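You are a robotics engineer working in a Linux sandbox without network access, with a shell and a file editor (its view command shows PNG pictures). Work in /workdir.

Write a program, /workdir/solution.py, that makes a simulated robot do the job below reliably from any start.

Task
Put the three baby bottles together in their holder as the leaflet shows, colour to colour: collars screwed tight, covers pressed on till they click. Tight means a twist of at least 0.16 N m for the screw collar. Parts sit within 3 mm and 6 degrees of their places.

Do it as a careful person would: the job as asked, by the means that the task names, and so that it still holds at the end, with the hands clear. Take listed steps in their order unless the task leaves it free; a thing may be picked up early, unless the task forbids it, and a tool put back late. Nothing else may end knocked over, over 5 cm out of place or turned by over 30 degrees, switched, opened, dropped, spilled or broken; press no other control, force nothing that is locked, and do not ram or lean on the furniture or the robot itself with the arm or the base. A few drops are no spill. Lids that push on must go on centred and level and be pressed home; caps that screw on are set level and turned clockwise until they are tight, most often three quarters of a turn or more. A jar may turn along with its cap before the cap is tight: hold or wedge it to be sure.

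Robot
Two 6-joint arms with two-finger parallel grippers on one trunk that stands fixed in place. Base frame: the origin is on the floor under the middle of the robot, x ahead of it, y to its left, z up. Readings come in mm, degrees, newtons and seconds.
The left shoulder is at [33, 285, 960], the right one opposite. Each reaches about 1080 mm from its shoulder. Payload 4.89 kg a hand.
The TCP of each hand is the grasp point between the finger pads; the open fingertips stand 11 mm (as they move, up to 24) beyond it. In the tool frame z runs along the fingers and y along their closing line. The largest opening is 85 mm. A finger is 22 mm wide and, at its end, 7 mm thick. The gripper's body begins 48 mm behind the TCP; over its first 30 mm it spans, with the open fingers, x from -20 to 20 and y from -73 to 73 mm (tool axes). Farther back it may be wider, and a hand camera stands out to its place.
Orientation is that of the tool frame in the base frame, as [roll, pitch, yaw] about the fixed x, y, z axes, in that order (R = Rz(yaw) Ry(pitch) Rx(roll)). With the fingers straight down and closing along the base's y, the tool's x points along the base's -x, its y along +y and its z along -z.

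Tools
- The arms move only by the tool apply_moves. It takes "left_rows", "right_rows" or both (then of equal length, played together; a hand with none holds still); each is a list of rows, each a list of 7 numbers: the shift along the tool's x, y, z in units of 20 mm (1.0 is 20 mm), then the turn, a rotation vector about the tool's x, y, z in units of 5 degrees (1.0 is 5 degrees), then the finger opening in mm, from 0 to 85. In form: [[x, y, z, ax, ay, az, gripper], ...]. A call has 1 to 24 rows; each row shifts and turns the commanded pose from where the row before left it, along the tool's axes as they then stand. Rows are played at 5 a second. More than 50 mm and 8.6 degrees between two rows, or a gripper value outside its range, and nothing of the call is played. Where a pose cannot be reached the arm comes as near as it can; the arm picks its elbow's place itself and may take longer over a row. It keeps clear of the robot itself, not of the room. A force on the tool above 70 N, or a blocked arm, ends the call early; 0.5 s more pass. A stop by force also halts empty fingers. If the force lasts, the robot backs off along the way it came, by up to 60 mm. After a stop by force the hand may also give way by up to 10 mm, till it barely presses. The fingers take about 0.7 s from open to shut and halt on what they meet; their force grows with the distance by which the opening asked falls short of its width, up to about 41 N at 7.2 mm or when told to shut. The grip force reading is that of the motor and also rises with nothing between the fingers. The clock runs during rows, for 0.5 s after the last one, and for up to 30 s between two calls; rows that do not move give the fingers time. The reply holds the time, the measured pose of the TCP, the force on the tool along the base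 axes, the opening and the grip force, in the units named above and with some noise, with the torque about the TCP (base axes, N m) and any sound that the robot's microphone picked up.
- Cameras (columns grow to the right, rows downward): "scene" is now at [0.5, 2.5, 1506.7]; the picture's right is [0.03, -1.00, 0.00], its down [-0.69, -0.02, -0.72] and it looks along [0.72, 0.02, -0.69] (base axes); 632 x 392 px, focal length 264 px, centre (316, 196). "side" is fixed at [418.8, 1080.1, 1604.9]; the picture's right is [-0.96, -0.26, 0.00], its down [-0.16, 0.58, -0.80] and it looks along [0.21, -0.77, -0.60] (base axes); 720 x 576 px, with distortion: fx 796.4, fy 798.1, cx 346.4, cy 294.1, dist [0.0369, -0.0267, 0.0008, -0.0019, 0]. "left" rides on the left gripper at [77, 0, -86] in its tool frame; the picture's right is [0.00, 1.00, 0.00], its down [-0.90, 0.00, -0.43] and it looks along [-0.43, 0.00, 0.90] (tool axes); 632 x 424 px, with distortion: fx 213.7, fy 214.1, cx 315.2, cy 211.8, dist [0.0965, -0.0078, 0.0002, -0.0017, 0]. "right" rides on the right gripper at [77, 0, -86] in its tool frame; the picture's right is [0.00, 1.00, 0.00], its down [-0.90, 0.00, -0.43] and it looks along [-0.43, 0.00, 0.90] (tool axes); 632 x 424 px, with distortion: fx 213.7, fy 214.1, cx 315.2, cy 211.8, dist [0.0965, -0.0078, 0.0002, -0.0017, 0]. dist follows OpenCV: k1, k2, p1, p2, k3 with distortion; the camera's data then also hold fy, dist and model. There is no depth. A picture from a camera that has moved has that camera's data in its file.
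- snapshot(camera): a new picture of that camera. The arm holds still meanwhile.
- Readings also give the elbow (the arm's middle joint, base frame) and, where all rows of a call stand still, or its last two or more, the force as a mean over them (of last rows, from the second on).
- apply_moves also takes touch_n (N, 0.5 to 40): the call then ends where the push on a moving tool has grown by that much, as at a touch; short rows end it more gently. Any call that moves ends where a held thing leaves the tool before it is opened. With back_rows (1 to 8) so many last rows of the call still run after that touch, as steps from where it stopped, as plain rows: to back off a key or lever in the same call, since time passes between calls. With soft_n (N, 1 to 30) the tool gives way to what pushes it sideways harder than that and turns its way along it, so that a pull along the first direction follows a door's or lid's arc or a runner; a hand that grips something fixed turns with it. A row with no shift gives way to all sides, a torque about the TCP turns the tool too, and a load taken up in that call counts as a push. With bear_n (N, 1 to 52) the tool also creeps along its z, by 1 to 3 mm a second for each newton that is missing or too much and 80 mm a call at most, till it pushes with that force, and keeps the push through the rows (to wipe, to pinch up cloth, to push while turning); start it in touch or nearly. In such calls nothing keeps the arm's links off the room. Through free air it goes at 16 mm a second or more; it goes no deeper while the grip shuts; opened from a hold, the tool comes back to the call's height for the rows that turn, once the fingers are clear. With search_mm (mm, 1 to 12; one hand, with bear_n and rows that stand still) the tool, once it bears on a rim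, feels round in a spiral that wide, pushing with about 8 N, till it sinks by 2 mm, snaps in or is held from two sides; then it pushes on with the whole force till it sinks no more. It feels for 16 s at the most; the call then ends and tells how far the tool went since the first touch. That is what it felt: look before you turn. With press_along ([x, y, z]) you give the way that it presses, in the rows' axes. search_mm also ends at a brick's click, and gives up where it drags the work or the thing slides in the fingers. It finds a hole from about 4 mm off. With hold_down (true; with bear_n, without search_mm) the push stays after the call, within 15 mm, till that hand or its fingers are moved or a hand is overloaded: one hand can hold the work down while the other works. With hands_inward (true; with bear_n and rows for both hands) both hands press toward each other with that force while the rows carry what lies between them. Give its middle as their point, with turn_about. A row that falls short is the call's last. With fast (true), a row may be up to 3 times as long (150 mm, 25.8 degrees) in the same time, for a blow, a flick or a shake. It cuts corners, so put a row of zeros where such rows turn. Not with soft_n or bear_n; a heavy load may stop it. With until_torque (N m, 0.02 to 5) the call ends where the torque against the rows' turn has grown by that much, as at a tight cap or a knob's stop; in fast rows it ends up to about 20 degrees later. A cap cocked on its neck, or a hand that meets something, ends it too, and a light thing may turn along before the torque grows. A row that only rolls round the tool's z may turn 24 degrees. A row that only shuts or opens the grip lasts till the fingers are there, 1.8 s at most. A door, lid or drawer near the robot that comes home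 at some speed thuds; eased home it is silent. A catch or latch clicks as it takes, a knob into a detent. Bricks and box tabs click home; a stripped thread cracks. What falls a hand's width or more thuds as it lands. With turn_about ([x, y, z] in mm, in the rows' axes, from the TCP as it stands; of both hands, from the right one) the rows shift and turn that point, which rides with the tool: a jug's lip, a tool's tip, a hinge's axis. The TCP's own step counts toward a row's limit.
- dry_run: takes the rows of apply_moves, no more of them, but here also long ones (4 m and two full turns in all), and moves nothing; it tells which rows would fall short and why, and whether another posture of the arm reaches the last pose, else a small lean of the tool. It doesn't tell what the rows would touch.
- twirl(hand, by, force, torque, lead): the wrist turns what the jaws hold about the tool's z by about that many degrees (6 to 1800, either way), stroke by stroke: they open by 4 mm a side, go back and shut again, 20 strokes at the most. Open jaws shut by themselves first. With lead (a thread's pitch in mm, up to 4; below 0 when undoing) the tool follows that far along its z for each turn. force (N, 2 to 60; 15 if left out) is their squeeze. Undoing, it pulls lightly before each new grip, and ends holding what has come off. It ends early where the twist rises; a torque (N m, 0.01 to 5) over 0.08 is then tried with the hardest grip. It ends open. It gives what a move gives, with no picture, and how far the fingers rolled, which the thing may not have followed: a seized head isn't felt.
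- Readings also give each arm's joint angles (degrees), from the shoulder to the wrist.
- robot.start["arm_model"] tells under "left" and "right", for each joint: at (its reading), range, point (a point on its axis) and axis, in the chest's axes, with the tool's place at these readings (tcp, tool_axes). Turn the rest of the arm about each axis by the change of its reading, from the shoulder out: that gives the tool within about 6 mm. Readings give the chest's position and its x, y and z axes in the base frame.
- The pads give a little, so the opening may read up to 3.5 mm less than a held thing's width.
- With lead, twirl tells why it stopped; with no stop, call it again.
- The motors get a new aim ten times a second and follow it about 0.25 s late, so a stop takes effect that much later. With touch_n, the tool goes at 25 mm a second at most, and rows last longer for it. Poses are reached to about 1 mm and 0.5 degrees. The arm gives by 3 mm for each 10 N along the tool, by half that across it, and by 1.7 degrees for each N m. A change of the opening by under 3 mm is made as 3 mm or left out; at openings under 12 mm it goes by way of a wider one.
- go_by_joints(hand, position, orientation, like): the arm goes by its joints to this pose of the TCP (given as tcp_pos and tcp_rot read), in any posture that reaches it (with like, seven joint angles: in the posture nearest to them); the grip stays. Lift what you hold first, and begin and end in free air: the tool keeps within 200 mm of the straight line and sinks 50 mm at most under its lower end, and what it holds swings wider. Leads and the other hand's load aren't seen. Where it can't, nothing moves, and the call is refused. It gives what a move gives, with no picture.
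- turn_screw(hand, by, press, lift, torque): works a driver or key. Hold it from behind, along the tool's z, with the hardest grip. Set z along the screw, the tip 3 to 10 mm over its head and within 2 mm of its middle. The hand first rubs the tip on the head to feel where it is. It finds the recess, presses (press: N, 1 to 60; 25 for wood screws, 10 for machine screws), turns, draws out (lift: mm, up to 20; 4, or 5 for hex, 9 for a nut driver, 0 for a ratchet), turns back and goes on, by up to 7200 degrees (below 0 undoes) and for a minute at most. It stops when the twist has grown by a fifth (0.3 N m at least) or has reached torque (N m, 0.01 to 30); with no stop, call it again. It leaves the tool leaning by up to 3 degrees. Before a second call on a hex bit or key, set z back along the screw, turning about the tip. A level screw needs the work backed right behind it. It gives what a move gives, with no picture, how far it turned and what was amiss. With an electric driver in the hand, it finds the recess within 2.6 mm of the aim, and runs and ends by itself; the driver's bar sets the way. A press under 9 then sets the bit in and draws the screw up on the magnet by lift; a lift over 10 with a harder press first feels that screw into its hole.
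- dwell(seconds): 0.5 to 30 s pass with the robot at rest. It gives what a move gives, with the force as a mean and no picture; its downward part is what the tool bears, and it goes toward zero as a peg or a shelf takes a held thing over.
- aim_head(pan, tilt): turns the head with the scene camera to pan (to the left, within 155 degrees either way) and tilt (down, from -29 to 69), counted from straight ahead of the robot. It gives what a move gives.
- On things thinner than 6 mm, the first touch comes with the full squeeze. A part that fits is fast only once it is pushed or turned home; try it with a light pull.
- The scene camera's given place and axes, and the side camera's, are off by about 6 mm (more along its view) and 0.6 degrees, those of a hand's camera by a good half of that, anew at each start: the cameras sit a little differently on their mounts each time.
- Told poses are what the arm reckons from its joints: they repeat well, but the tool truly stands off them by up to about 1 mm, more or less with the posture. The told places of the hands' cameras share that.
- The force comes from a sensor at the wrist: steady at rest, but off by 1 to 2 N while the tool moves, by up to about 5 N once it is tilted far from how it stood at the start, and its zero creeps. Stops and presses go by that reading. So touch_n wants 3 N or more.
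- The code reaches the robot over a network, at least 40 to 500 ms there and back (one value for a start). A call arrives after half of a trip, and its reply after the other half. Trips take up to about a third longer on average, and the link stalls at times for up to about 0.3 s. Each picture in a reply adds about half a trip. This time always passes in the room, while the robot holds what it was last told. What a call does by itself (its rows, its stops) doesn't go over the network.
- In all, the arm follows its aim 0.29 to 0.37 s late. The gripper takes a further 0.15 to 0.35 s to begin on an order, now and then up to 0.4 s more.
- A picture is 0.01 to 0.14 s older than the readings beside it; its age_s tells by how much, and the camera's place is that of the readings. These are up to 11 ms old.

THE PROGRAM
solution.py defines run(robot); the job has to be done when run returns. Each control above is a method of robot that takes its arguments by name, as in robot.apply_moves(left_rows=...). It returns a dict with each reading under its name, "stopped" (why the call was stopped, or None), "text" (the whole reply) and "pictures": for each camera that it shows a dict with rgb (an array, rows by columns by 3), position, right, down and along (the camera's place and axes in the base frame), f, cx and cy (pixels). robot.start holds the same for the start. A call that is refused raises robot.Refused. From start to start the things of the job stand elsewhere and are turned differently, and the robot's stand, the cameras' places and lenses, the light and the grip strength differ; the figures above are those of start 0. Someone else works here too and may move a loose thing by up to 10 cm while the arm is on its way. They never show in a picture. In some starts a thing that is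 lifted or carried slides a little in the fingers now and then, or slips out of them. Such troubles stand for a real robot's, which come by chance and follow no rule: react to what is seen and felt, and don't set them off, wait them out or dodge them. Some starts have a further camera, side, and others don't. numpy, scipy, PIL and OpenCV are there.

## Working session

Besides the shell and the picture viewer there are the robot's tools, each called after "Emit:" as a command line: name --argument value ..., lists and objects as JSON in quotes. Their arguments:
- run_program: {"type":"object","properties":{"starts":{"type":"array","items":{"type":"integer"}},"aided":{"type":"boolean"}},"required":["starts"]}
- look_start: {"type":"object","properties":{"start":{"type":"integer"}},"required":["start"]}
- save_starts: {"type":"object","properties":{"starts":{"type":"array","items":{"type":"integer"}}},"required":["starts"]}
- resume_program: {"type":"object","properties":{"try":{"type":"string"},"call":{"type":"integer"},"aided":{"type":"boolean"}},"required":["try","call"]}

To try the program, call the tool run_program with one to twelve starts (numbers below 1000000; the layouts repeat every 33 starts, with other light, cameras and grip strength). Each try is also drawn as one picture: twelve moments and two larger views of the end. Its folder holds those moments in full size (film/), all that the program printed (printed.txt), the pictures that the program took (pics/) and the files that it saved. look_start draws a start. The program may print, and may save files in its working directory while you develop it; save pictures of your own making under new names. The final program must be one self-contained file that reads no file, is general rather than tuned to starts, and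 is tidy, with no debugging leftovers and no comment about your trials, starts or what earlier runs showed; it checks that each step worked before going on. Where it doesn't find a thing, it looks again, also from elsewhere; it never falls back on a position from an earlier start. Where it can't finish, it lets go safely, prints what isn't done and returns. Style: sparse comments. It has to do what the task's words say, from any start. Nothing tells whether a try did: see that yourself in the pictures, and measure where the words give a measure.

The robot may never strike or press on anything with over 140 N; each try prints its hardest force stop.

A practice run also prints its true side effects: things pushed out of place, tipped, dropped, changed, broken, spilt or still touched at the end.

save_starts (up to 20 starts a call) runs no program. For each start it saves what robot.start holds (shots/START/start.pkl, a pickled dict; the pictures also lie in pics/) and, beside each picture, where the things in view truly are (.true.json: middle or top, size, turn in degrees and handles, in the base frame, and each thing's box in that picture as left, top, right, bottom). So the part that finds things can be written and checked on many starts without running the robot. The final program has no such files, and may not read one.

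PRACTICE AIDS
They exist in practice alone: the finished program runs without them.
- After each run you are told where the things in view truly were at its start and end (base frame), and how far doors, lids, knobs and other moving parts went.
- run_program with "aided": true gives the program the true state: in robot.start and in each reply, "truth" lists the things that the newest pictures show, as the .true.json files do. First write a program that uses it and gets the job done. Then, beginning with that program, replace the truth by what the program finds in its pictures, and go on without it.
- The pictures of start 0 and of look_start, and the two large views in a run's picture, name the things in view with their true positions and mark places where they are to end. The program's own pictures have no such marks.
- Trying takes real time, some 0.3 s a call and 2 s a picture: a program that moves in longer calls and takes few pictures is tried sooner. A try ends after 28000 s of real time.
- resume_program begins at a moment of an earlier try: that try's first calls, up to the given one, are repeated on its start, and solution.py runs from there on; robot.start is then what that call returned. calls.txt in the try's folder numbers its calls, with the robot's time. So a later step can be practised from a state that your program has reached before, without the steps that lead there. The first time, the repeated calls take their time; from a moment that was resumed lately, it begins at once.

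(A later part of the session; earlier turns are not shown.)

```bash
cd /workdir; sed -n 561,1080p solution.py
```

```text
        trials.append((evidence - unlikely, trial))
    best = max(trials, key=lambda trial: trial[0])[1]
    if norm(best.heart - part.heart) < 4.5 and angle_between(best.axis, part.axis) < 6:  # within the picture's own error
        best.foot, best.axis = (best.foot + part.foot) / 2, unit(best.axis + part.axis)
    return best


def adjust(things, slacks, views, spans):
    """Fits the things, the cameras' mounts and each view's small sway together."""
    cameras = list({id(view.camera): view.camera for view in views}.values())
    stiffness = np.concatenate(slacks + [MOUNTED] * len(cameras) + [SWAYING] * len(views)) ** -2.0
    total = np.concatenate([np.zeros(6 * len(things))] + [c.mount for c in cameras] + [v.sway for v in views])
    of_thing, of_camera, of_view = np.split(np.arange(len(total)).reshape(-1, 6), [len(things), len(things) + len(cameras)])
    for span in spans:
        blocks = []
        for (k, view), (n, thing) in itertools.product(enumerate(views), enumerate(things)):
            match = view.inside(view.project(thing.middle[None]))[0] and match_edges(view, thing, span)
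            if match:
                own = -np.hstack([match[2], np.radians(np.cross(match[1], match[2]))])
                columns = np.concatenate([of_thing[n], of_camera[cameras.index(view.camera)], of_view[k]])
                blocks.append((columns, np.hstack([motion_rows(match, view, thing.heart), own, own]), match))
        change = np.zeros(len(total))
        for narrow in (1, 2, 4):
            information, pull = np.diag(stiffness), -stiffness * total
            for columns, rows, match in blocks:
                scale = np.maximum(span * norm(match[2], axis=1) / narrow, 1.0)
                weight = edge_weights(match, match[3] - rows @ change[columns], scale) / 2
                information[np.ix_(columns, columns)] += rows.T * weight @ rows
                pull[columns] += rows.T @ (weight * match[3])
            change = np.linalg.solve(information, pull)
        total += change
        for thing, columns in zip(things, of_thing):
            thing.move(change[columns], thing.heart)
        for camera, columns in zip(cameras, of_camera):
            camera.mount = total[columns]
        for view, columns in zip(views, of_view):
            view.sway = total[columns]
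            view.aim()


# ---------------------------------------------------------------- finding things

WORK_AREA = np.array([[410.0, -660.0], [1090.0, 780.0]])
CELL = 5.0
RESTING_TILTS = dict(ring={0: 1}, bottle={0: 1, 90: 24, 180: 1}, vent={0: 1, 76: 24, 127: 18, 180: 1},
                     teat={0: 1, 18: 8, 112: 12, 140: 6}, collar={0: 1, 16: 6, 90: 6, 180: 1},
                     cover={0: 1, 14: 6, 93: 12, 180: 1})
SURE = dict(ring=0.55, bottle=0.55, vent=0.6, teat=0.85, collar=0.6, cover=0.7)
DOUBT = 0.8


def certainty(thing):
    thin_rim_up = thing.kind == 'cover' and thing.tilt > 150
    return thing.score / SURE[thing.kind] * (1.2 if thin_rim_up else 1)


def votes(views, names, axes):
    """For each material, how well the views agree that it fills each cell of a grid."""
    grid = np.stack(np.meshgrid(*map(np.float32, axes), indexing='ij'), -1)
    shares = []
    for cells in np.array_split(grid.reshape(-1, 3), grid.size // 150000 + 1):
        agree, judged = np.zeros((2, len(names), len(cells)), np.float32)
        for view in views:
            pixel = view.project(cells)
            trust = np.float32(np.clip(330 / norm(cells - view.eye, axis=1), 0, 1) ** 2) * view.sees(pixel)
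            *looks, against = view.like(names + ['background'], pixel)
            agree += trust * looks
            judged += trust * np.maximum(looks, against)
        shares.append(agree / (judged + 0.04 * len(views) + 0.1))
    return dict(zip(names, np.hstack(shares).reshape(-1, *grid.shape[:3])))


def nearest_views(views, thing, count=5):
    usable = [v for v in views if v.sees(v.project(thing.middle[None]))[0]]
    return sorted(usable, key=lambda v: norm(v.eye - thing.middle))[:count]


class Table:
    """Height maps of what stays put: mats, pegs, cloths and the leaflet."""
    CORNER, STEP, SIZE = np.array([360.0, -780.0]), 2.0, (470, 850)
    MAT_SIZE, LEAFLET_WIDTH, LEAFLET_TOP, LEAFLET_LEAN = (320, 260), 420, 1012, 0.42

    def __init__(self, views):
        axes = [c + np.arange(n) * self.STEP for c, n in zip(self.CORNER, self.SIZE)]
        self.spots = np.stack(np.meshgrid(*axes, indexing='ij'), -1)
        share = votes(views, ['mat', 'paper', 'beige', 'cloth'], [axes[0][::2], axes[1][::2], [MAT - 3]])
        share = {name: cv2.resize(s[..., 0], self.SIZE[::-1]) for name, s in share.items()}
        self.ground = np.full(self.SIZE, TABLE, np.float32)
        self.pegs = []
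        for _ in range(2):
            middle, yaw = self.rectangle(share['mat'] * (self.ground == TABLE), self.MAT_SIZE)
            self.ground[self.covered(middle, yaw, self.MAT_SIZE)] = MAT
            pegs = [Thing('peg', 'mat', np.append(middle, MAT) + turn(UP * yaw) @ [110, y, 0]) for y in (-86, 0, 86)]
            for peg in pegs:
                fit([peg], nearest_views(views, peg), (7, 4, 2), STANDING)
            self.pegs = max(self.pegs, pegs, key=lambda row: sum(peg.score for peg in row))

        behind_mats = self.spots[self.ground == MAT, 0].max() + 20
        middle, yaw = self.rectangle(share['paper'] * (self.ground == TABLE), (60, self.LEAFLET_WIDTH), behind_mats)
        behind, aside = np.moveaxis((self.spots - middle) @ turn(UP * yaw)[:2, :2], -1, 0)
        self.board = np.minimum(TABLE + (behind + 33) / self.LEAFLET_LEAN, self.LEAFLET_TOP)
        self.board[abs(aside) > self.LEAFLET_WIDTH / 2 + 8] = 0
        cloth = ndimage.binary_closing(ndimage.binary_opening(share['cloth'] > 0.4, iterations=3), iterations=6)
        heaps = np.where(cloth, TABLE + np.minimum(15 + 1.5 * self.STEP * ndimage.distance_transform_edt(cloth), 95), 0)
        self.fixed = np.float32(np.maximum.reduce([self.ground, self.board, heaps]))
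        bare = ndimage.binary_opening(share['beige'] + share['mat'] > 0.55, iterations=4)
        rows, columns = (np.flatnonzero(p > 0.3 * p.max()) for p in (bare.sum(1), bare.sum(0)))
        top = np.zeros(self.SIZE, bool)
        top[max(rows[0], 1):rows[-1], max(columns[0], 1):columns[-1]] = True
        self.inland = ndimage.distance_transform_edt(top) * self.STEP

    def rectangle(self, share, size, behind=0):
        """Where a rectangle of that size best outlines a patch of the map."""
        reach = int(np.hypot(*size) / 2 / self.STEP) + 12
        grid = np.stack(np.mgrid[-reach:reach + 1, -reach:reach + 1], -1) * self.STEP
        found = []
        for yaw in np.arange(-20, 20.1, 1.0):
            local = grid @ turn(UP * yaw)[:2, :2]
            beyond = (abs(local) - np.divide(size, 2)).max(-1)
            far_side = (behind > 0) & (local[..., 0] > size[0] / 2 - 20)
            kernel = -np.sign(beyond) * np.clip(1 - abs(beyond) / 20, 0, 1) * ~far_side
            response = cv2.filter2D(share, -1, np.float32(kernel), borderType=cv2.BORDER_CONSTANT)
            response *= self.spots[..., 0] > behind
            found.append((response.max(), yaw, self.spots.reshape(-1, 2)[response.argmax()]))
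        _, yaw, middle = max(found, key=lambda f: f[0])
        return middle, yaw

    def covered(self, middle, yaw, size):
        return (abs((self.spots - middle[:2]) @ turn(UP * yaw)[:2, :2]) <= np.divide(size, 2)).all(-1)

    @classmethod
    def cells(cls, points):
        return tuple(np.clip((points[..., k] - cls.CORNER[k]) / cls.STEP + 0.5, 0, cls.SIZE[k] - 1).astype(int) for k in (0, 1))

    def at(self, heights, points):
        return heights[self.cells(points)]


def resting_axes(kind):
    return [heading(azimuth, tilt) for tilt, count in RESTING_TILTS[kind].items() for azimuth in np.arange(count) * 360 / count]


def guesses(kind, colour, share, corner, places, table, raised):
    """The poses in which the part best covers cells of its colour, with none of that colour around it."""
    margin = 16
    padded = np.pad(share, margin)
    strides = np.array(padded.strides) // padded.itemsize
    seeds = np.argwhere(ndimage.uniform_filter(share, (3, 3, 3) if kind in ('vent', 'teat') else (11, 11, 3)) > 0.1)
    spots = corner + seeds * CELL
    usable = (table.at(table.inland, spots) > 0) & (table.at(table.fixed, spots) < spots[:, 2] + 25)
    seeds, spots = seeds[usable], spots[usable]
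    ground = np.full(len(seeds), PLATE) if kind == 'ring' else table.at(table.ground, spots)
    found = []
    shape, heart = SHAPES['band' if kind == 'bottle' else kind], HEART[kind]
    for axis in resting_axes(kind):
        lowest = spots[:, 2] + Thing(kind, colour, -axis * heart, axis).lowest
        rest = ground if abs(axis[2]) == 1 else TABLE + 3
        resting = (lowest > rest - 4) & (lowest < rest + 5 + raised)
        here = spots[resting]
        at = ((seeds[resting] + margin) @ strides)[:, None]
        skins = ((skin - UP * heart) @ frame_about(axis).T for skin in (shape.skin(10, -2), shape.skin(14, 8)))
        inner, outer = (padded.ravel()[at + np.round(skin / CELL).astype(int) @ strides].mean(1) for skin in skins)
        worth = inner - 0.7 * outer
        for _ in range(places if len(here) else 0):
            best = np.argmax(worth)
            if worth[best] > 0.1:
                found.append((worth[best], here[best], axis))
            worth[norm(here - here[best], axis=1) < 22] = 0
    kept = []
    for worth, spot, axis in sorted(found, key=lambda f: -f[0]):
        rivals = [k for k in kept if norm(k[1] - spot) < 22]
        new_place = not rivals and sum(k[3] for k in kept) < places
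        new_way = 0 < len(rivals) < 3 and worth > 0.75 * rivals[0][0] and all(k[2] @ axis < 0.96 for k in rivals)
        if new_place or new_way or axis[2] == 1:
            kept.append((worth, spot, axis, new_place))
    return [Thing(kind, colour, spot - axis * heart, axis) for _, spot, axis, _ in kept]


def standing_bottles(views, colour, table, area):
    """Guesses from the near side of the band, which is all that shows of it from above."""
    spots = table.spots[::3, ::3].reshape(-1, 2)
    spots = spots[((spots > area[0]) & (spots < area[1])).all(1)]
    spots = np.column_stack([spots, table.at(cv2.dilate(table.ground, np.ones((9, 9))), spots)])
    spots = spots[(table.at(table.inland, spots) > 0) & (table.at(table.fixed, spots) < MAT + 25)]
    worth = np.zeros(len(spots))
    for view in views:
        toward = unit((view.eye - spots) * [1, 1, 0])
        aside = toward[:, [1, 0, 2]] * [1, -1, 0]
        for out, side, height, sign in ((26, 0, 35, 1), (26, 0, 55, 1), (18, 18, 45, 1), (18, -18, 45, 1),
                                        (26, 0, 16, -1), (26, 0, 74, -1), (0, 34, 45, -1), (0, -34, 45, -1)):
            pixel = view.project(spots + toward * out + aside * side + UP * height)
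            worth += sign * view.like([colour], pixel)[0] * view.sees(pixel)
    found = []
    while len(found) < 9 and worth.max(initial=0) > 2:
        best = spots[np.argmax(worth)]
        found.append(Thing('bottle', colour, best))
        worth[norm(spots - best, axis=1) < 30] = 0
    return found


def plausible(thing, table, others):
    """From 0 to 1: whether the thing rests on the table, a mat or the holder in a way that it could stay in."""
    if thing.kind == 'ring':
        return 1.0
    corners = thing.shape.corner[thing.shape.convex]
    around = np.linspace(0, 2 * np.pi, 24, endpoint=False)
    rims = np.array([(r * np.cos(a), r * np.sin(a), z) for r, z in corners for a in around])
    points = np.vstack([thing.foot + rims @ frame_about(thing.axis).T, thing.skin(5)])
    gaps = [points[:, 2] - table.at(table.ground, points + [x, y, 0]) for x in (-3, 3) for y in (-3, 3)]
    gap = np.min(gaps, 0)
    touching = np.float32(points[gap < np.max(gaps, 0).min() + 2, :2])
    balance_point = thing.foot + thing.axis * dict(vent=62, teat=12).get(thing.kind, thing.shape.top / 2)
    overhang = -cv2.pointPolygonTest(cv2.convexHull(touching), tuple(balance_point[:2]), True)
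    sunk = ramp(TABLE - points[:, 2].min(), 3, 9)
    printed = ramp(table.at(table.board, thing.heart) - thing.heart[2], 0, 20)
    propped = thing.lowest < PLATE + 12 and any(t.kind == 'ring' and norm(t.heart - thing.heart) < 70 for t in others)
    steady = 1 if propped else (1 - 0.25 * ramp(gap.min(), 3, 8)) * (1 - 0.25 * ramp(overhang, 3, 8))
    return float(steady * (1 - sunk) * (1 - printed))


def overlap(a, b):
    if norm(a.middle - b.middle) > 110:
        return False
    spans = dict(vent=(66, 78), bottle=(22, 86), cover=(18, 28))
    cores = [t.foot + np.outer(np.linspace(*spans.get(t.kind, (10, 14)), 5), t.axis) for t in (a, b)]
    limit = 0.6 * sum(dict(vent=12, teat=14).get(t.kind, 25) for t in (a, b))
    return norm(cores[0][:, None] - cores[1], axis=2).min() < limit


def refine(thing, views, table, others):
    thing.score = fit([thing], views, (5, 3, 2), FREE, others) * plausible(thing, table, others)
    return thing


def settle(thing, views, table, others):
    """Fits a rough guess to the views and scores it."""
    near = nearest_views(views, thing)
    slide([thing], near, 12)
    if fit([thing], near, (5, 3), [6, 6, 0.3, 1, 1, 1] if thing.axis[2] == 1 else FREE / 3, others) > 0.18:
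        refine(thing, near, table, others)
    return thing


def polish(thing, views, table, others):
    """Tries the thing's other resting poses at the same place and keeps the best."""
    near = nearest_views(views, thing)
    trials = []
    for axis in resting_axes(thing.kind) + [-thing.axis]:
        trial = Thing(thing.kind, thing.colour, thing.heart - axis * HEART[thing.kind], axis)
        trial.foot[2] += (table.at(table.ground, thing.heart) if abs(axis[2]) == 1 else TABLE + 3) - trial.lowest
        slide([trial], near[:4], 10)
        fit([trial], near[:4], (9, 7, 6, 5, 4, 3), TUMBLED)
        trials.append(trial)
    best = sorted(trials, key=certainty)[-6:]
    return max([thing] + [refine(trial, near, table, others) for trial in best], key=certainty)


def find(views, wanted, table, known=(), area=WORK_AREA, raised=0, thorough=True, doubtful=()):
    """Looks for the wanted (kind, colour) pairs on the table, away from the known things; doubtful finds come last."""
    corner = np.append(area[0], TABLE + 2)
    axes = [np.arange(low, high, CELL) for low, high in zip(corner, np.append(area[1], TABLE + 115))]
    share = votes(views, sorted({patch_name(colour) for _, colour in wanted}), axes)
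    candidates, likeliest, hiding = [], [], known or table.pegs
    for (kind, colour), count in sorted(collections.Counter(wanted).items()):
        rough = guesses(kind, colour, share[patch_name(colour)], corner, count + (6 if kind == 'teat' else 4), table, raised)
        if kind == 'bottle':
            rough += standing_bottles(views, colour, table, area)
        rough = [t for t in rough if not any(overlap(t, other) for other in known)]
        candidates += [settle(t, views, table, hiding) for t in rough]
        likeliest += rough[:3 * count:3]
    things, wanted, doubtful = [], list(wanted), list(doubtful)

    def vacant(thing):
        return (thing.kind, thing.colour) in wanted and not any(overlap(thing, other) for other in things + list(known))

    def accept(thing):
        things.append(thing)
        wanted.remove((thing.kind, thing.colour))

    for thing in sorted(candidates, key=certainty, reverse=True):
        if thing.score < 0.2 and thing not in likeliest or not vacant(thing):
            continue
        if thorough and thing.kind != 'ring' and (certainty(thing) < 1 or thing.tilt > 45):
            thing = polish(thing, views, table, hiding)
        if certainty(thing) < (0.6 if thorough else 0.45) or not vacant(thing):
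            continue
        if not thorough or certainty(thing) > 0.9 and not known:
            accept(thing)
            continue
        fill = filled(thing, nearest_views(views, thing), things + list(known)) * (4 if thing.kind == 'bottle' else 1)
        if fill > 0.2:
            thing.score *= min(fill / 0.32, 1)
            (accept if certainty(thing) > DOUBT else doubtful.append)(thing)
    for thing in sorted(doubtful, key=certainty, reverse=True):
        if vacant(thing):
            accept(thing)
    return things


def calibrate(things, views, table, spans):
    """Refines the cameras' mounts on these things; those that stand flat give the height."""
    slacks = []
    for thing in things:
        height = PLATE if thing.kind == 'ring' else table.at(table.ground, thing.foot)
        ring = thing.foot + np.array([heading(a) for a in range(0, 360, 30)]) * (thing.shape.radius + 5)
        flat = thing.kind == 'ring' or thing.kind != 'vent' and thing.tilt < 9 and np.ptp(table.at(table.ground, ring)) == 0
        if flat:
            thing.axis, thing.foot = UP, np.append(thing.middle[:2], height)
        slacks.append(STANDING if flat else FREE)
    adjust(things, slacks, views, spans)


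# ---------------------------------------------------------------- the arms' geometry (the left one mirrors the right)

MIRROR = dict(left=np.array([1.0, -1.0, 1.0]), right=np.ones(3))
SHOULDER = np.array([60.0, -420.0, 960.0])
SIDESTEP, UPPER_ARM, FOREARM, WRIST, HAND_LENGTH = 134.0, 425.0, 392.0, 100.0, 242.0
JOINT_RANGE = np.array([[-100, 100], [-85, 105], [16, 150], [-55, 190], [22, 158], [-169, 169]])
TRAVEL_LEVEL, CARRY_LIMIT = MAT + 112, 950
PARKED = np.array([470.0, -540.0, 1130.0])
LENS, GAZE = np.array([77.0, 0.0, -86.0]), np.array([-0.43, 0.0, 0.9])
WRIST_BALL = 45 * np.array([-UP] + [heading(azimuth, tilt) for tilt in (95, 135) for azimuth in range(0, 360, 60)])


def arm_plane(swing):
    c, s = np.cos(swing), np.sin(swing)
    return np.stack([c, s, 0 * c], -1), np.stack([-s, c, 0 * c], -1)


def joints_for(hand, places, axes):
    """The joint angles for these tool poses; the arm stretches straight toward those beyond its reach."""
    flip = MIRROR[hand]
    x, z = axes[..., 0] * flip, axes[..., 2] * flip
    wrist = places * flip - HAND_LENGTH * z - SHOULDER
    swing = np.arctan2(wrist[..., 1], wrist[..., 0]) - np.arcsin(SIDESTEP / np.maximum(norm(wrist[..., :2], axis=-1), SIDESTEP))
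    out, side = arm_plane(swing)
    pitch = np.pi / 2 + np.arctan2(-(z * out).sum(-1), -z[..., 2])
    link = out * np.sin(pitch)[..., None] + UP * np.cos(pitch)[..., None]
    r, h = ((wrist - WRIST * link) * out).sum(-1), (wrist - WRIST * link)[..., 2]
    elbow = np.arccos(np.clip((r * r + h * h - UPPER_ARM ** 2 - FOREARM ** 2) / (2 * UPPER_ARM * FOREARM), -1, 1))
    lift = np.arctan2(r, h) - np.arctan2(FOREARM * np.sin(elbow), UPPER_ARM + FOREARM * np.cos(elbow))
    roll = np.arctan2((x * np.cross(link, z)).sum(-1), -(x * link).sum(-1))
    bend = np.arccos(np.clip((z * side).sum(-1), -1, 1))
    return np.degrees(np.stack([swing, lift, elbow, lift + elbow + np.pi / 2 - pitch, bend, roll], -1))


def pose_at(hand, joints):
    """The tool's places and axes at these joint angles, and points along the wrist and forearm."""
    swing, lift, elbow, nod, bend, roll = np.radians(np.moveaxis(joints, -1, 0))[..., None]
    out, side = arm_plane(swing[..., 0])
    pitch = lift + elbow + np.pi / 2 - nod
    upper, fore, link = (out * np.sin(a) + UP * np.cos(a) for a in (lift, lift + elbow, pitch))
    z = np.cross(side, link) * np.sin(bend) + side * np.cos(bend)
    x = np.cross(link, z) * np.sin(roll) - link * np.cos(roll)
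    end = SHOULDER + UPPER_ARM * upper + FOREARM * fore
    wrist = end + SIDESTEP * side + WRIST * link
    spine = ([wrist, wrist - 25 * z] + [wrist - k * link for k in (50, 110)] + [end + k * side for k in (-15, 35, 85)]
             + [end - k * fore for k in (60, 120, 180)])
    flip = MIRROR[hand]
    axes = np.stack([x * flip, np.cross(z * flip, x * flip), z * flip], -1)
    return (wrist + HAND_LENGTH * z) * flip, axes, np.stack(spine, -2) * flip


def within_range(joints):
    return ((joints >= JOINT_RANGE[:, 0]) & (joints <= JOINT_RANGE[:, 1])).all(-1)


def facing_down(yaw=0.0, lean=0.0):
    return turn(UP * yaw) @ turn([0, -lean, 0]) @ np.diag([-1.0, 1.0, -1.0])


def wound_back(hand, place):
    """The tool's axes, fingers down, from which the wrist can turn farthest clockwise."""
    return facing_down() @ turn(UP * (-160 - joints_for(hand, place, facing_down())[5] * MIRROR[hand][1]))


def pressing_poses(hand, spot):
    """Tool poses that have the shut fingertips on the spot: upright, or leaning for more reach."""
    x, y, _ = spot - SHOULDER * MIRROR[hand]
    yaw = np.degrees(np.arctan2(y, x))
    upright = [(facing_down(yaw + roll), 0) for roll in range(0, 360, 30)]
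    leaning = [(facing_down(yaw, lean) @ turn(UP * 90 * way), 7 * way) for lean in (8, 16) for way in (-1, 1)]
    return [(spot - axes @ [0, -edge, finger_reach(0)], axes) for axes, edge in upright + leaning]


# ---------------------------------------------------------------- keeping clear

class Obstacles:
    """A height map of what the hands must keep clear of, swollen by a series of margins."""
    MARGINS = (0, 2, 4, 6, 9, 13, 18, 24)
    AISLE = (-720, 860)

    def __init__(self, ground, heights):
        self.ground, self.heights = ground, heights
        discs = {margin: cv2.getStructuringElement(cv2.MORPH_ELLIPSE, (margin // 2 * 2 + 1,) * 2) for margin in self.MARGINS}
        self.floors = np.dstack([np.int16(cv2.dilate(heights, disc) + margin + 0.5) for margin, disc in discs.items()])

    def gap(self, hand, joints, carried):
        """The least room left round the arm, and the points that its tool carries, in each posture."""
        places, axes, spine = pose_at(hand, joints)
        arm = (spine[:, :, None] + WRIST_BALL).reshape(len(joints), -1, 3)
        points = np.hstack([places[:, None] + carried[:, :3] @ axes.transpose(0, 2, 1), arm])
        extra = np.append(carried[:, 3], np.full(arm.shape[1], 10))
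        cells = Table.cells(points)
        beside = np.append(-4, self.MARGINS)[(points[..., 2:] > self.floors[cells]).sum(-1)] - extra
        height = points[..., 2] - self.ground[cells] - extra
        below = 4 * (height - 1) + 8 * ramp(height, 2, -0.5)  # the fingertips may just graze the ground
        wall = np.minimum(points[..., 1] - self.AISLE[0], self.AISLE[1] - points[..., 1])
        other_hand = norm(spine - (PARKED + UP * 130) * MIRROR[hand] * [1, -1, 1], axis=2).min(1) - 240
        return np.minimum(np.minimum(np.minimum(beside, below), wall).min(1), other_hand)


def climb(hand, place, axes, rise):
    """Joint angles on the way straight up; at full stretch the hand draws in."""
    way = []
    for height in np.linspace(0, rise, int(np.ceil(rise / 30)) + 1):
        inward = unit((SHOULDER * MIRROR[hand] - place) * [1, 1, 0])
        choices = joints_for(hand, place + UP * height + np.outer(np.arange(0, 150, 3), inward), axes)
        way.append(choices[np.argmax(choices[:, 2] > JOINT_RANGE[2, 0] - 2)])
    return np.array(way)


def crossing(hand, start, end):
    """Joint angles between two postures, spaced for one row each."""
    places, axes, _ = pose_at(hand, np.linspace(start, end, 21))
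    turns = [norm(turn_of(a.T @ b)) for a, b in zip(axes, axes[1:])]
    return np.linspace(start, end, int(20 * max(norm(np.diff(places, axis=0), axis=1).max() / 40, max(turns) / 7.5)) + 2)


def route(hand, start, end, obstacles, carried, ceiling=1120, room=12):
    """The lowest clear way between two poses, as up to three legs: up, across and down."""
    ends = obstacles.gap(hand, np.array([joints_for(hand, *pose) for pose in (start, end)]), carried)
    lows = [place[2] + (carried[:, :3] @ axes[2]).min() for place, axes in (start, end)]
    lowest = max(min(lows), TRAVEL_LEVEL if norm(start[0] - end[0]) > 70 else 0)
    for level in sorted({lowest, max(lows + [lowest])} | {z for z in range(830, ceiling + 1, 30) if z > lowest}):
        up, down = (climb(hand, *pose, max(level - low, 0)) for pose, low in zip((start, end), lows))
        across = crossing(hand, up[-1], down[-1])
        wanted = room if len(across) > 3 else min(room, ends.min())
        if (obstacles.gap(hand, np.linspace(up[-1], down[-1], 3 * len(across)), carried).min() >= wanted
                and all(obstacles.gap(hand, leg, carried).min() >= min(gap, room / 3) - 2
                        for leg, gap in zip((up, down), ends))):
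            return [leg[1:] for leg in (up, across, down[::-1]) if len(leg) > 1]
    return None


# ---------------------------------------------------------------- choosing grips

# For each kind: from which end the grip is measured (1: foot), how far the fingers stay from that end, and the width there.
# The first grip is the one to assemble with; the others serve to lay a part down another way.
GRIPS = dict(bottle=[(1, 54, 51), (1, 24, 51), (-1, 34, 51)], vent=[(1, 73, 20), (-1, 26, 8), (1, 34, 8), (1, 14, 8)],
             teat=[(1, 4.5, 28), (1, 28, 11), (-1, 7, 28)], collar=[(1, 3, 49), (-1, 7, 49)], cover=[(1, 7, 49), (-1, 26, 49)],
             ring=[(1, 5, 58)])
LOOK_RISE = 80.0


def way_out(axes):
    """The steepest direction that runs between the pads."""
    return unit(UP - axes[..., 1] * axes[..., 2, 1:2])


class Hold:
    """How a part lies in the hand: its foot and axis in the tool's frame."""

    def __init__(self, kind, end, clear, width, slant):
        self.kind, self.width, self.slant, self.taken_at = kind, width, slant, 0.0
        along, side = heading(0, 180 - slant), np.copysign(1, slant)
        beyond = min(np.interp(abs(slant), [0, 15, 30, 45, 60, 90], [-11, -6, -2, 0, 2, 7]), width / 2 - 1)
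        corner = np.array([-11 * side, 0, finger_reach(width)])
        origin = corner - beyond * side * heading(0, 90 - slant) - clear * along
        self.foot, self.axis = origin + along * SHAPES[kind].top * (end < 0), along * end

    def points(self):
        skin = Thing(self.kind, None, self.foot, self.axis).skin(6)
        return np.column_stack([skin, np.zeros(len(skin))])

    def fits(self):
        x, y, z, _ = self.points().T
        fouls_pad = (abs(x) < 12) & (abs(y) > self.width / 2 + 2) & (z < finger_reach(self.width) + 1)
        return not (fouls_pad | (abs(x) < 24) & (z < -40)).any()

    def poses(self, thing):
        """The tool poses, all round the part's axis, that have the part where the thing is."""
        level = np.cross(UP, thing.axis) if 0.5 < thing.tilt < 179.5 else np.array([0.0, 1.0, 0.0])
        spins = turn(np.outer(np.arange(0, 360, 15), UP))
        axes = frame_with(thing.axis, level) @ spins @ frame_with(self.axis, np.array([0.0, 1.0, 0.0])).T
        return thing.foot - axes @ self.foot, axes

    def pose_near(self, thing, axes):
        """The tool pose, turned least from these axes, that has the part where the thing is."""
        now = axes @ self.axis
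        axes = turn(unit(np.cross(now, thing.axis)) * angle_between(now, thing.axis)) @ axes
        return thing.foot - axes @ self.foot, axes


def holds(kind, assembling):
    every = [Hold(kind, *grip, slant) for grip in GRIPS[kind][:1 if assembling else None] for slant in range(-90, 91, 15)]
    return [hold for hold in every if hold.fits()]


def bites(part):
    """Tool poses from all sides in which the pads would get hold of some portion of the part: lists by width."""
    found = collections.defaultdict(list)
    x, tip = (grid.reshape(-1, 1) for grid in np.mgrid[-27:28:3, -24:13:3])
    skin = part.skin(2) - part.heart
    for azimuth, lean in itertools.product(range(0, 360, 15), (0, 20, 35, 50, 65)):
        axes = facing_down(azimuth, lean)
        across, y, along = (skin @ axes).T
        inset = np.minimum(11 - abs(across - x), 18 - abs(along - tip + 18))
        (low, high), (firm_low, firm_high) = ((np.where(inset > rim, y, 99).min(1), np.where(inset > rim, y, -99).max(1))
                                              for rim in (0, 3.5))
        taper = np.maximum(firm_low - low, high - firm_high)
        for k in np.flatnonzero((taper < 2.6) & (high - low > 6) & (high - low < 70)):
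            width = 2 * int(np.ceil((high[k] - low[k]) / 2))
            contacts = [skin[(inset[k] > 0) & (abs(y - side) < 1.5)].mean(0) for side in (low[k], high[k])]
            skew = angle_between(contacts[1] - contacts[0], axes[:, 1])
            if skew < 28:
                place = part.heart + axes @ [x[k, 0], (low[k] + high[k]) / 2, tip[k, 0] - finger_reach(width)]
                insecure = 4 * taper[k] + skew / 2 + np.hypot(x[k, 0], tip[k, 0] - 8) / 2 + max(width - 2 * part.shape.radius, 0)
                found[width] += [(insecure, place, axes @ turn(UP * roll)) for roll in (0, 180)]
    return found
```

```bash
cd /workdir; sed -n 1081,1540p solution.py
```

```text
def appraise(arm, places, axes, obstacles, carried, rise):
    """The cost of working at each pose, coming from rise above it; infinite where that can't be done."""
    joints = joints_for(arm.hand, places, axes)
    above = joints_for(arm.hand, places + way_out(axes) * rise, axes)
    lean = np.degrees(np.arccos(np.clip(-axes[:, 2, 2], -1, 1)))
    usable = (within_range(joints) & within_range(above) & (abs(joints - above)[:, 5] < 90)
              & (lean < 80) & (abs(axes[:, 2, 1]) < 0.52))
    gap = np.full(len(places), -1.0)
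    if usable.any():
        gap[usable] = np.minimum(obstacles.gap(arm.hand, joints[usable], carried),
                                 obstacles.gap(arm.hand, (2 * joints + above)[usable] / 3, carried))
    cost = (0.4 * np.maximum(10 - gap, 0) ** 2 + (lean / 25) ** 2 + (4 * axes[:, 2, 1]) ** 2 + ((joints[:, 4] - 90) / 30) ** 2
            + 4 * ramp(above[:, 2], 45, 16) + 3 * ramp(joints[:, 0], 25, 60) + abs(joints - arm.joints).max(1) / 90)
    return np.where(gap >= 2, cost, np.inf)


class Stop:
    """The cheapest way for the arm to have its hand at the thing, with the fingers open by one of the spreads."""

    def __init__(self, arm, hold, thing, obstacles, spreads, rise):
        self.arm, self.hold, self.thing, self.obstacles, self.rise = arm, hold, thing, obstacles, rise
        places, axes = hold.poses(thing)
        costs = np.array([appraise(arm, places, axes, obstacles, hand_points(hold.width + spread, hold.width), rise) + 6 * k
                          for k, spread in enumerate(spreads)])
        k, n = np.unravel_index(costs.argmin(), costs.shape)
        self.cost, self.place, self.axes, self.opening = costs[k, n], places[n], axes[n], hold.width + spreads[k]
        self.above = self.place + way_out(self.axes) * rise


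def connected(pick, put):
    """Whether there is a clear way to the pick, and a low one with the load on to the put."""
    hand, start, end = pick.arm.hand, (pick.above, pick.axes), (put.above, put.axes)
    loaded = np.vstack([hand_points(pick.hold.width, pick.hold.width), pick.hold.points()])
    return (route(hand, (PARKED * MIRROR[hand], facing_down()), start, pick.obstacles, hand_points(pick.opening, pick.opening))
            and route(hand, start, end, pick.obstacles, loaded, CARRY_LIMIT))


def plans(arms, part, around, goals, assembling):
    """Ways to take the part and bring it to one of the goals (thing, obstacles, rise): (cost, pick, put), cheapest first."""
    found = []
    for arm, hold in itertools.product(arms, holds(part.kind, assembling)):
        pick = Stop(arm, hold, part, around, (20, 9), LOOK_RISE)
        for goal, obstacles, rise in goals if pick.cost < np.inf else ():
            put = Stop(arm, hold, goal, obstacles, (12,), rise)
            if put.cost < np.inf:
                awkward = abs(hold.slant) / 8 + 2 * (hold.slant != 0) + 2 * arm.failures[part.kind, part.colour, hold.slant]
                found.append((pick.cost + put.cost + awkward, pick, put))
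    return (plan for plan in sorted(found, key=lambda plan: plan[0]) if connected(*plan[1:]))


def viewpoints(arm, spot, obstacles):
    """Tool poses from which the hand's camera sees the spot from different sides, in the order to visit them."""
    outward = unit((spot - SHOULDER * MIRROR[arm.hand]) * [1, 1, 0])
    found = []
    for side in range(0, 360, 90):
        axes = np.array([turn(np.cross(outward, UP) * lean) @ facing_down(side + yaw)
                         for lean in (0, 15, 30) for yaw in (0, -20, 20)])
        places = spot - axes @ (LENS + 290 * GAZE)
        cost = appraise(arm, places, axes, obstacles, hand_points(85, 85) + [0, 0, 0, 8], 0)
        if cost.min() < np.inf:
            found.append((places[cost.argmin()], axes[cost.argmin()]))
    return sorted(found, key=lambda pose: joints_for(arm.hand, *pose)[5])


# ---------------------------------------------------------------- what is where

ORDER = ('bottle', 'vent', 'teat', 'collar', 'cover')
SET_DOWN = dict(bottle=PLATE, vent=PLATE + 34, teat=PLATE + 104, collar=PLATE + 96, cover=PLATE + 107)
HOME = dict(SET_DOWN, collar=PLATE + 91, cover=PLATE + 105)
HOVER = dict(bottle=50, vent=83, teat=45, collar=62, cover=52)
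DROPS_IN = dict(bottle=11, vent=8, teat=17, collar=3.5, cover=3.5)
# Tilts at which a part may be let go on the table, each with the tilt that it then comes to rest at.
LAID_AT = dict(bottle={0: 0, 90: 90}, vent={77: 77, 127: 127}, teat={0: 0, 32: 0, 114: 114},
               collar={0: 0, 40: 0, 88: 90, 180: 180}, cover={0: 0, 25: 0, 91: 93, 180: 180})
HOLDER_SIZE = (256, 88)
EASY_REACH = 882.0
AWKWARD, DEAD_END, NO_PLAN = 40.0, 1000.0, (np.inf, None, None)
# Ways to push with the fingertips (opening, height, leans), and how high a pinched part is lifted.
PUSHES, LIFT = [(16.0, 5, (0, -15, 15, -30, 30)), (16.0, 16, (0, -15, 15, -30, 30)), (0.0, 4, (-45, 45, -60, 60))], 14.0
Shove = collections.namedtuple('Shove', 'cost arm start axes shift opening width')


def colour_of(kind, bottle):
    return dict(vent='blue', teat='beige').get(kind, bottle)


def resting(part, spot, axis):
    """The part with that axis, just above the spot."""
    thing = Thing(part.kind, part.colour, spot - axis * part.shape.top / 2, axis)
    thing.foot[2] += spot[2] + 1 - thing.lowest
    return thing


RINGS = [('ring', colour) for colour in COLOURS]
PARTS = [(kind, colour_of(kind, colour)) for kind in ORDER for colour in COLOURS]


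class Scene:
    """The table, the loose parts, and for each colour the stack of ring and parts in the holder."""

    def __init__(self, table, things):
        self.table = table
        self.stacks = {t.colour: [t] for t in things if t.kind == 'ring'}
        self.loose = [t for t in things if t.kind != 'ring']
        self.unsure, self.shoves = [], []

    @property
    def built(self):
        return [thing for stack in self.stacks.values() for thing in stack]

    @property
    def things(self):
        return self.built + self.loose + self.table.pegs

    @property
    def missing(self):
        known = collections.Counter((thing.kind, thing.colour) for thing in self.things)
        return list((collections.Counter(PARTS) - known).elements())

    @property
    def holder_yaw(self):
        x, y, _ = self.stacks['yellow'][0].foot - self.stacks['green'][0].foot
        return np.degrees(np.arctan2(y, x))

    def waiting_for(self, kind):
        return [colour for colour, stack in self.stacks.items() if len(stack) == ORDER.index(kind) + 1]

    def seat(self, kind, colour):
        return Thing(kind, colour_of(kind, colour), np.append(self.stacks[colour][-1].foot[:2], SET_DOWN[kind]))

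    def obstacles(self, without=()):
        table = self.table
        plate = table.covered(self.stacks['pink'][0].foot, self.holder_yaw, HOLDER_SIZE)
        heights = np.where(table.fixed > MAT, table.fixed, np.float32(0))
        for spot in self.unsure:
            heights = np.maximum(heights, np.float32(MAT + 104) * (norm(table.spots - spot[:2], axis=2) < 170))
        for thing in self.things:
            if thing not in without:
                skin = thing.skin(1.5)
                np.maximum.at(heights, Table.cells(skin), np.float32(skin[:, 2]))
        return Obstacles(cv2.dilate(np.where(plate, np.float32(PLATE), table.ground), np.ones((3, 3))), heights)

    def goal(self, kind, colour, part):
        return self.seat(kind, colour), self.obstacles(self.stacks[colour][1:] + [part]), HOVER[kind]

    def free_spots(self, obstacles, near, count=5):
        """Level places with room round them, the roomiest and nearest first."""
        level = cv2.morphologyEx(obstacles.ground, cv2.MORPH_GRADIENT, np.ones((3, 3))) == 0
        room = ndimage.distance_transform_edt(level & (obstacles.heights == 0) & (self.table.inland > 30)) * Table.STEP
        worth = np.where(room > 45, np.minimum(room, 90) - norm(self.table.spots - near[:2], axis=2) / 25, -np.inf)
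        worth -= np.maximum(self.table.spots[..., 0] - 780, 0) / 3 + np.maximum(200 - self.table.inland, 0) / 5
        spots = []
        while len(spots) < count and worth.max() > -np.inf:
            cell = np.unravel_index(worth.argmax(), worth.shape)
            spots.append(np.append(self.table.spots[cell], obstacles.ground[cell]))
            worth[norm(self.table.spots - spots[-1][:2], axis=2) < 90] = -np.inf
        return spots

    def lay_downs(self, part, obstacles, tilt):
        """Goals that have the part touch down on a free spot with its axis at that tilt."""
        return [(resting(part, spot, heading(azimuth, tilt)), obstacles, 50)
                for spot in self.free_spots(obstacles, part.heart) for azimuth in (range(0, 360, 45) if tilt % 180 else [0])]

    def around(self, part):
        """The obstacles to taking the part: all but itself and a stack that it sits on."""
        under = [t for stack in self.stacks.values() if norm((part.heart - stack[0].foot)[:2]) < 25 for t in stack]
        return self.obstacles([part] + under)

    def detour(self, arms, part, seats):
        """The best way to lay the part down elsewhere, if possible such that it can be brought to a seat from there."""
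        around, best, onward = self.around(part), NO_PLAN, {}
        for tilt, rest in LAID_AT[part.kind].items():
            for cost, pick, put in plans(arms, part, around, self.lay_downs(part, around, tilt), False):
                if cost >= best[0] or best[0] >= DEAD_END and len(onward) > 60:
                    break
                if put.thing not in onward:
                    laid, spot = put.thing, np.append(put.thing.middle[:2], put.thing.lowest - 1)
                    laid = resting(part, spot, heading(np.degrees(np.arctan2(laid.axis[1], laid.axis[0])), rest))
                    onward[put.thing] = next(plans(arms, laid, around, seats, True), [DEAD_END + rest])[0]
                    best = min(best, (cost + onward[put.thing], pick, put), key=lambda way: way[0])
            if best[0] < DEAD_END:
                break
        return best

    def exits(self, part, around, step):
        """Straight ways from the part into the open, over ground that is less than step higher: cost, azimuth, length."""
        table, skin, found = self.table, part.skin(4), []
        free = (around.heights == 0) & (around.ground < part.lowest + step) & (table.inland > 0)
        room = np.minimum(ndimage.distance_transform_edt(free) * Table.STEP, 90) - np.maximum(table.spots[..., 0] - 820, 0) / 2
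        for azimuth, length in itertools.product(range(0, 360, 20), (24, 50, 85)):
            rooms = table.at(room, part.heart + np.outer(np.linspace(0, length - 10, 5), heading(azimuth)))
            if rooms.min() >= min(rooms[0] - 4, 25):
                fouled = max((table.at(around.heights, skin + heading(azimuth) * d) > skin[:, 2]).mean() for d in (8, 16, 24))
                found.append((150 * fouled - rooms[-1] - length / 5, azimuth, length))
        return found

    def tried(self, part, places):
        """A cost for each place, from how often the fingers have been there without moving the part."""
        return sum(40 * (norm(places - place, axis=1) < 12) for heart, place in self.shoves if norm(heart - part.heart) < 20)

    def pushes(self, arms, part, around, everything):
        skin = part.skin(3) - part.heart
        if part.kind == 'vent':  # its stem would pass between or under the fingers
            skin = skin[skin @ part.axis > -7]
        for (cost, azimuth, length), arm, push in itertools.product(self.exits(part, around, 5), arms, PUSHES):
            (opening, height, leans), way = push, heading(azimuth)
            axes = np.array([facing_down(azimuth + yaw, lean) for yaw in range(0, 360, 90) for lean in leans])
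            fingers = hand_points(opening, opening)
            behind = 17 + 8 * abs(axes[:, :, 1] @ way) - (skin @ way)[abs(skin @ np.cross(UP, way)) < 22].min()
            starts = (np.append(part.heart[:2], part.lowest + height) - np.outer(behind, way)
                      - axes[:, :, 2] * finger_reach(opening) + np.outer(11 * abs(axes[:, 2, 0]), UP))
            costs = sum(appraise(arm, starts + way * length * share, axes, around if share else everything, fingers, 60)
                        for share in (0, 0.5, 1)) / 3 + self.tried(part, starts)
            k = costs.argmin()
            yield Shove(cost + costs[k] + height / 2, arm, starts[k], axes[k], way * length, opening, None)

    def pinches(self, arms, part, around, everything):
        grips = []
        for (width, poses), arm, spread in itertools.product(bites(part).items(), arms, (14, 8)):
            insecure, places, axes = map(np.array, zip(*poses))
            fingers = hand_points(width + spread, width + spread)
            tips = places[:, None] + fingers[fingers[:, 2] > 0, :3][::3] @ axes.transpose(0, 2, 1)
            clear = (tips[..., 2] > np.maximum(everything.heights, everything.ground)[Table.cells(tips)]).all(1)
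            if clear.any():
                insecure, places, axes = insecure[clear], places[clear], axes[clear]
                costs = appraise(arm, places, axes, everything, fingers, 60) / 2 + insecure + self.tried(part, places)
                grips += [Shove(costs[k], arm, places[k], axes[k], None, width + spread, width) for k in costs.argsort()[:2]]
        exits = self.exits(part, around, LIFT)
        costs, shifts = np.array([way[0] for way in exits]), np.array([heading(way[1]) * way[2] for way in exits])
        for grip in sorted(grips, key=lambda grip: grip.cost)[:8 if exits else 0]:
            axes, fingers = np.array([grip.axes] * len(shifts)), hand_points(grip.opening, grip.width)
            onward = costs + sum(appraise(grip.arm, grip.start + shifts * share + UP * LIFT, axes, around, fingers, 50)
                                 for share in (0.3, 0.65, 1)) / 6
            yield grip._replace(cost=grip.cost + onward.min(), shift=shifts[onward.argmin()])

    def shove(self, arms, part):
        """The best way to get the part into the open: to push it with the fingertips, or to pinch it and draw it out."""
        maps = self.around(part), self.obstacles()
        ways = itertools.chain(self.pushes(arms, part, *maps), self.pinches(arms, part, *maps))
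        return min((way for way in ways if way.cost < np.inf), key=lambda way: way.cost, default=None)

    def holder_shift(self):
        """The least shift over the free table that brings every ring within easy reach of an arm."""
        shoulders = np.array([SHOULDER * MIRROR[hand] for hand in HANDS])
        rings = np.array([stack[0].foot for stack in self.stacks.values()])
        taken = (self.obstacles(self.built).floors[..., 2] > TABLE) | (cv2.dilate(self.table.ground, np.ones((5, 5))) > TABLE)
        plate = self.table.spots[self.table.covered(self.stacks['pink'][0].foot, self.holder_yaw, HOLDER_SIZE)]
        choices = []
        for azimuth in range(120, 241, 10):
            for distance in range(0, 45, 4):
                shift = heading(azimuth) * distance
                if self.table.at(taken, plate + shift[:2]).sum() > self.table.at(taken, plate).sum():
                    break
                farthest = norm((rings[:, None] + shift - shoulders)[..., :2], axis=2).min(1).max()
                choices.append((10 * max(farthest - EASY_REACH, 0) + distance, shift))
        return min(choices, key=lambda choice: choice[0])[1]


# ---------------------------------------------------------------- moving an arm

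class Mishap(Exception):
    """A step didn't go as planned."""


class Arm:
    def __init__(self, robot, hand):
        self.robot, self.hand = robot, hand
        self.camera = Camera()
        self.opening = 85.0
        self.hold = self.part = None
        self.failures = collections.Counter()
        self.read(robot.start)

    def read(self, reply):
        self.place, angles, self.width, self.moment = (
            np.array(reply[f'{self.hand}_{name}'], float) for name in ('tcp_pos', 'tcp_rot', 'width', 'moment'))
        self.axes = Rotation.from_euler('xyz', angles, degrees=True).as_matrix()
        self.joints = joints_for(self.hand, self.place, self.axes)
        self.stopped, self.text = reply['stopped'], reply['text']

    def carried(self):
        width = round(float(self.width))
        points = hand_points(max(width, round(self.opening)), width)
        return points if self.hold is None else np.vstack([points, self.hold.points()])

    def load(self):
        """The held part, where it is now."""
        self.part.foot, self.part.axis = self.place + self.axes @ self.hold.foot, self.axes @ self.hold.axis
        return self.part

    def play(self, poses, **options):
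        """Moves through the poses, one row each, and tells whether something stopped it."""
        rows, place, axes = [], self.place, self.axes
        for next_place, next_axes in poses:
            step = np.append(axes.T @ (next_place - place) / 20, turn_of(axes.T @ next_axes) / 5)
            rows.append(step.tolist() + [float(self.opening)])
            place, axes = next_place, next_axes
        for first in range(0, len(rows), 24):
            try:
                self.read(self.robot.apply_moves(**{f'{self.hand}_rows': rows[first:first + 24]}, **options))
            except self.robot.Refused as refusal:
                raise Mishap(f'a move was refused ({refusal})')
            if self.stopped:
                break
        stopped = self.stopped
        if self.hold is not None and 'left the tool' in (stopped or ''):
            self.read(self.robot.dwell(seconds=1))
        if self.hold is not None and self.opening < self.hold.width and self.width < self.opening + 1.2:
            self.load()
            self.hold = None
            raise Mishap(f'the {self.part.kind} slipped out of the fingers')
        return bool(stopped)

    def line(self, place, axes, step, start=None):
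        """Poses along the straight way there, at most step apart."""
        start, start_axes = start or (self.place, self.axes)
        twist = turn_of(axes @ start_axes.T)
        count = int(max(norm(place - start) / step, norm(twist) / 6)) + 1
        return [(start + (place - start) * k / count, turn(twist * k / count) @ start_axes) for k in range(1, count + 1)]

    def follow(self, poses):
        if self.play(poses + poses[-1:]) or norm(self.place - poses[-1][0]) > 8:
            raise Mishap(f'the {self.hand} arm was held up')

    def reach(self, place, axes):
        """Goes straight there through free air, and corrects what is left."""
        for _ in range(3):
            if norm(place - self.place) > 0.35 or norm(turn_of(axes @ self.axes.T)) > 0.3:
                self.follow(self.line(place, axes, 25))

    def roll_to(self, axes):
        """Turns the wrist the way that keeps it within its range."""
        joints = joints_for(self.hand, self.place, axes)
        count = int(abs(joints - self.joints)[5] / 20)
        if count:
            self.follow(list(zip(*pose_at(self.hand, np.linspace(self.joints, joints, count + 2)[1:])[:2])))

    def rise(self, height, way=UP):
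        goal, axes = self.place + way * height, self.axes
        self.play(self.line(goal, axes, 15) + [(goal, axes)])
        if norm(goal - self.place) > 5:  # after pressing, the first part of the way only takes the push off
            self.follow(self.line(goal, axes, 15))

    def feel(self, place, axes, force, slow=0.0):
        """Goes straight there until it touches something, the last stretch slowly; tells whether it touched."""
        before = place - unit(place - self.place) * min(slow, norm(place - self.place))
        poses = self.line(before, axes, 5 if slow else 10) + self.line(place, axes, 1.5, (before, axes))
        return self.play(poses, touch_n=force)

    def grip(self, opening):
        self.opening = min(opening, 85.0)
        self.play([(self.place, self.axes)])

    def bear(self, force, rows=3):
        self.play([(self.place, self.axes)] * rows, bear_n=force, press_along=(-UP @ self.axes).tolist())

    def look(self):
        picture = self.robot.snapshot(camera=self.hand)
        return View(picture['pictures'][self.hand], self.camera, (self.place, self.axes), float(self.width))


# ---------------------------------------------------------------- the job

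# Poses of the right hand over the table (place, yaw, lean); the left hand takes their mirror images.
SURVEY = [((640, -315, 1030), 0, 0), ((690, -225, 1000), -70, 0), ((620, -185, 960), -10, 10), ((830, -285, 1040), 10, 10),
          ((640, -425, 980), 70, 0), ((740, -315, 1030), 150, 0)]
TABLE_MIDDLE = np.array([0.0, 45.0, 0.0])
# Grips for screwing (height of the fingertips, width), and strokes (grip, press, turn). Only the step bears a hard press.
COLLAR_BODY, COLLAR_STEP, COLLAR_OPENING, PITCH = (3.0, 49.0), (14.6, 45.0), 62.0, 3.3
STROKES = [(COLLAR_BODY, 11, 320), (COLLAR_STEP, 35, 280), (COLLAR_STEP, 35, 280), (COLLAR_STEP, 48, 200)]
STOP_TWIST, TIGHT_TWIST, LEAST_TURN = 0.28, 0.22, 250.0
PROBES = [(0, 0), (2.5, 0), (-2.5, 0), (0, 2), (0, -2)]
ATTEMPTS, STALLS = 36, 12


def squeeze(part, width):
    """The opening to ask for: a soft teat is only flattened a little."""
    return max(width - 9.0, 0.0) if part.kind == 'teat' else 0.0


class Job:
    def __init__(self, robot):
        self.arms = [Arm(robot, hand) for hand in HANDS]
        self.scene = None
        self.fastened, self.inspected = set(), set()
        self.turns, self.stalls = collections.Counter(), collections.Counter()

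    # ---- getting about

    def obstacles(self, without=()):
        if self.scene is None:
            return Obstacles(np.full(Table.SIZE, 880, np.float32), np.zeros(Table.SIZE, np.float32))
        return self.scene.obstacles(without)

    def way_to(self, arm, place, axes):
        """A route with the usual room round it, or with less where the arm is hemmed in."""
        obstacles = self.obstacles([arm.part])
        for room in (12, 7, 2):
            legs = route(arm.hand, (arm.place, arm.axes), (place, axes), obstacles, arm.carried(), room=room)
            if legs is not None:
                return legs
        return None

    def travel(self, arm, place, axes, alone=True):
        for other in self.arms:
            if alone and other is not arm:
                self.park(other)
        legs = self.way_to(arm, place, axes)
        if legs is None:
            raise Mishap(f'the {arm.hand} arm has no clear way')
        for leg in legs:
            arm.follow(list(zip(*pose_at(arm.hand, leg)[:2])))

    def park(self, arm):
        if norm(arm.place - PARKED * MIRROR[arm.hand]) > 20:
            self.travel(arm, PARKED * MIRROR[arm.hand], facing_down(), alone=False)

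    # ---- looking

    def sweep(self):
        """Pictures of the whole table from the free hands."""
        views = []
        for arm in self.arms:
            if arm.hold is None:
                flip, own, arm.opening = MIRROR[arm.hand], [], 85.0
                for place, yaw, lean in SURVEY:
                    self.travel(arm, place * flip + TABLE_MIDDLE, facing_down(yaw * flip[1], lean))
                    own.append(arm.look())
                balance(own)
                views += own
        return views

    def look_around(self, spot):
        """Pictures of one spot from several sides."""
        obstacles, views = self.obstacles(), []
        free = sorted((arm for arm in self.arms if arm.hold is None), key=lambda arm: norm(arm.place - spot))
        arm, poses = max(((arm, viewpoints(arm, spot, obstacles)) for arm in free), key=lambda choice: len(choice[1]))
        arm.opening = 85.0
        for pose in poses:
            self.travel(arm, *pose)
            views.append(arm.look())
        return views

    def survey(self):
        views = self.sweep()
        table = Table(views)
        calibrate(find(views, RINGS + PARTS[-6:], table, thorough=False), views, table, (6, 4, 3, 2))
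        table = Table(views)
        things = find(views, RINGS + PARTS, table)
        if sum(thing.kind == 'ring' for thing in things) < 3:
            views += self.look_around(np.append(table.spots[table.ground == MAT].mean(0), 870))
            things = find(views, RINGS + PARTS, table)
        if sum(thing.kind == 'ring' for thing in things) < 3:
            raise Mishap('the holder was not found')
        calibrate(things, views, table, (3, 2, 2))
        self.scene = Scene(table, things)

    def hunt(self, views=(), doubtful=()):
```

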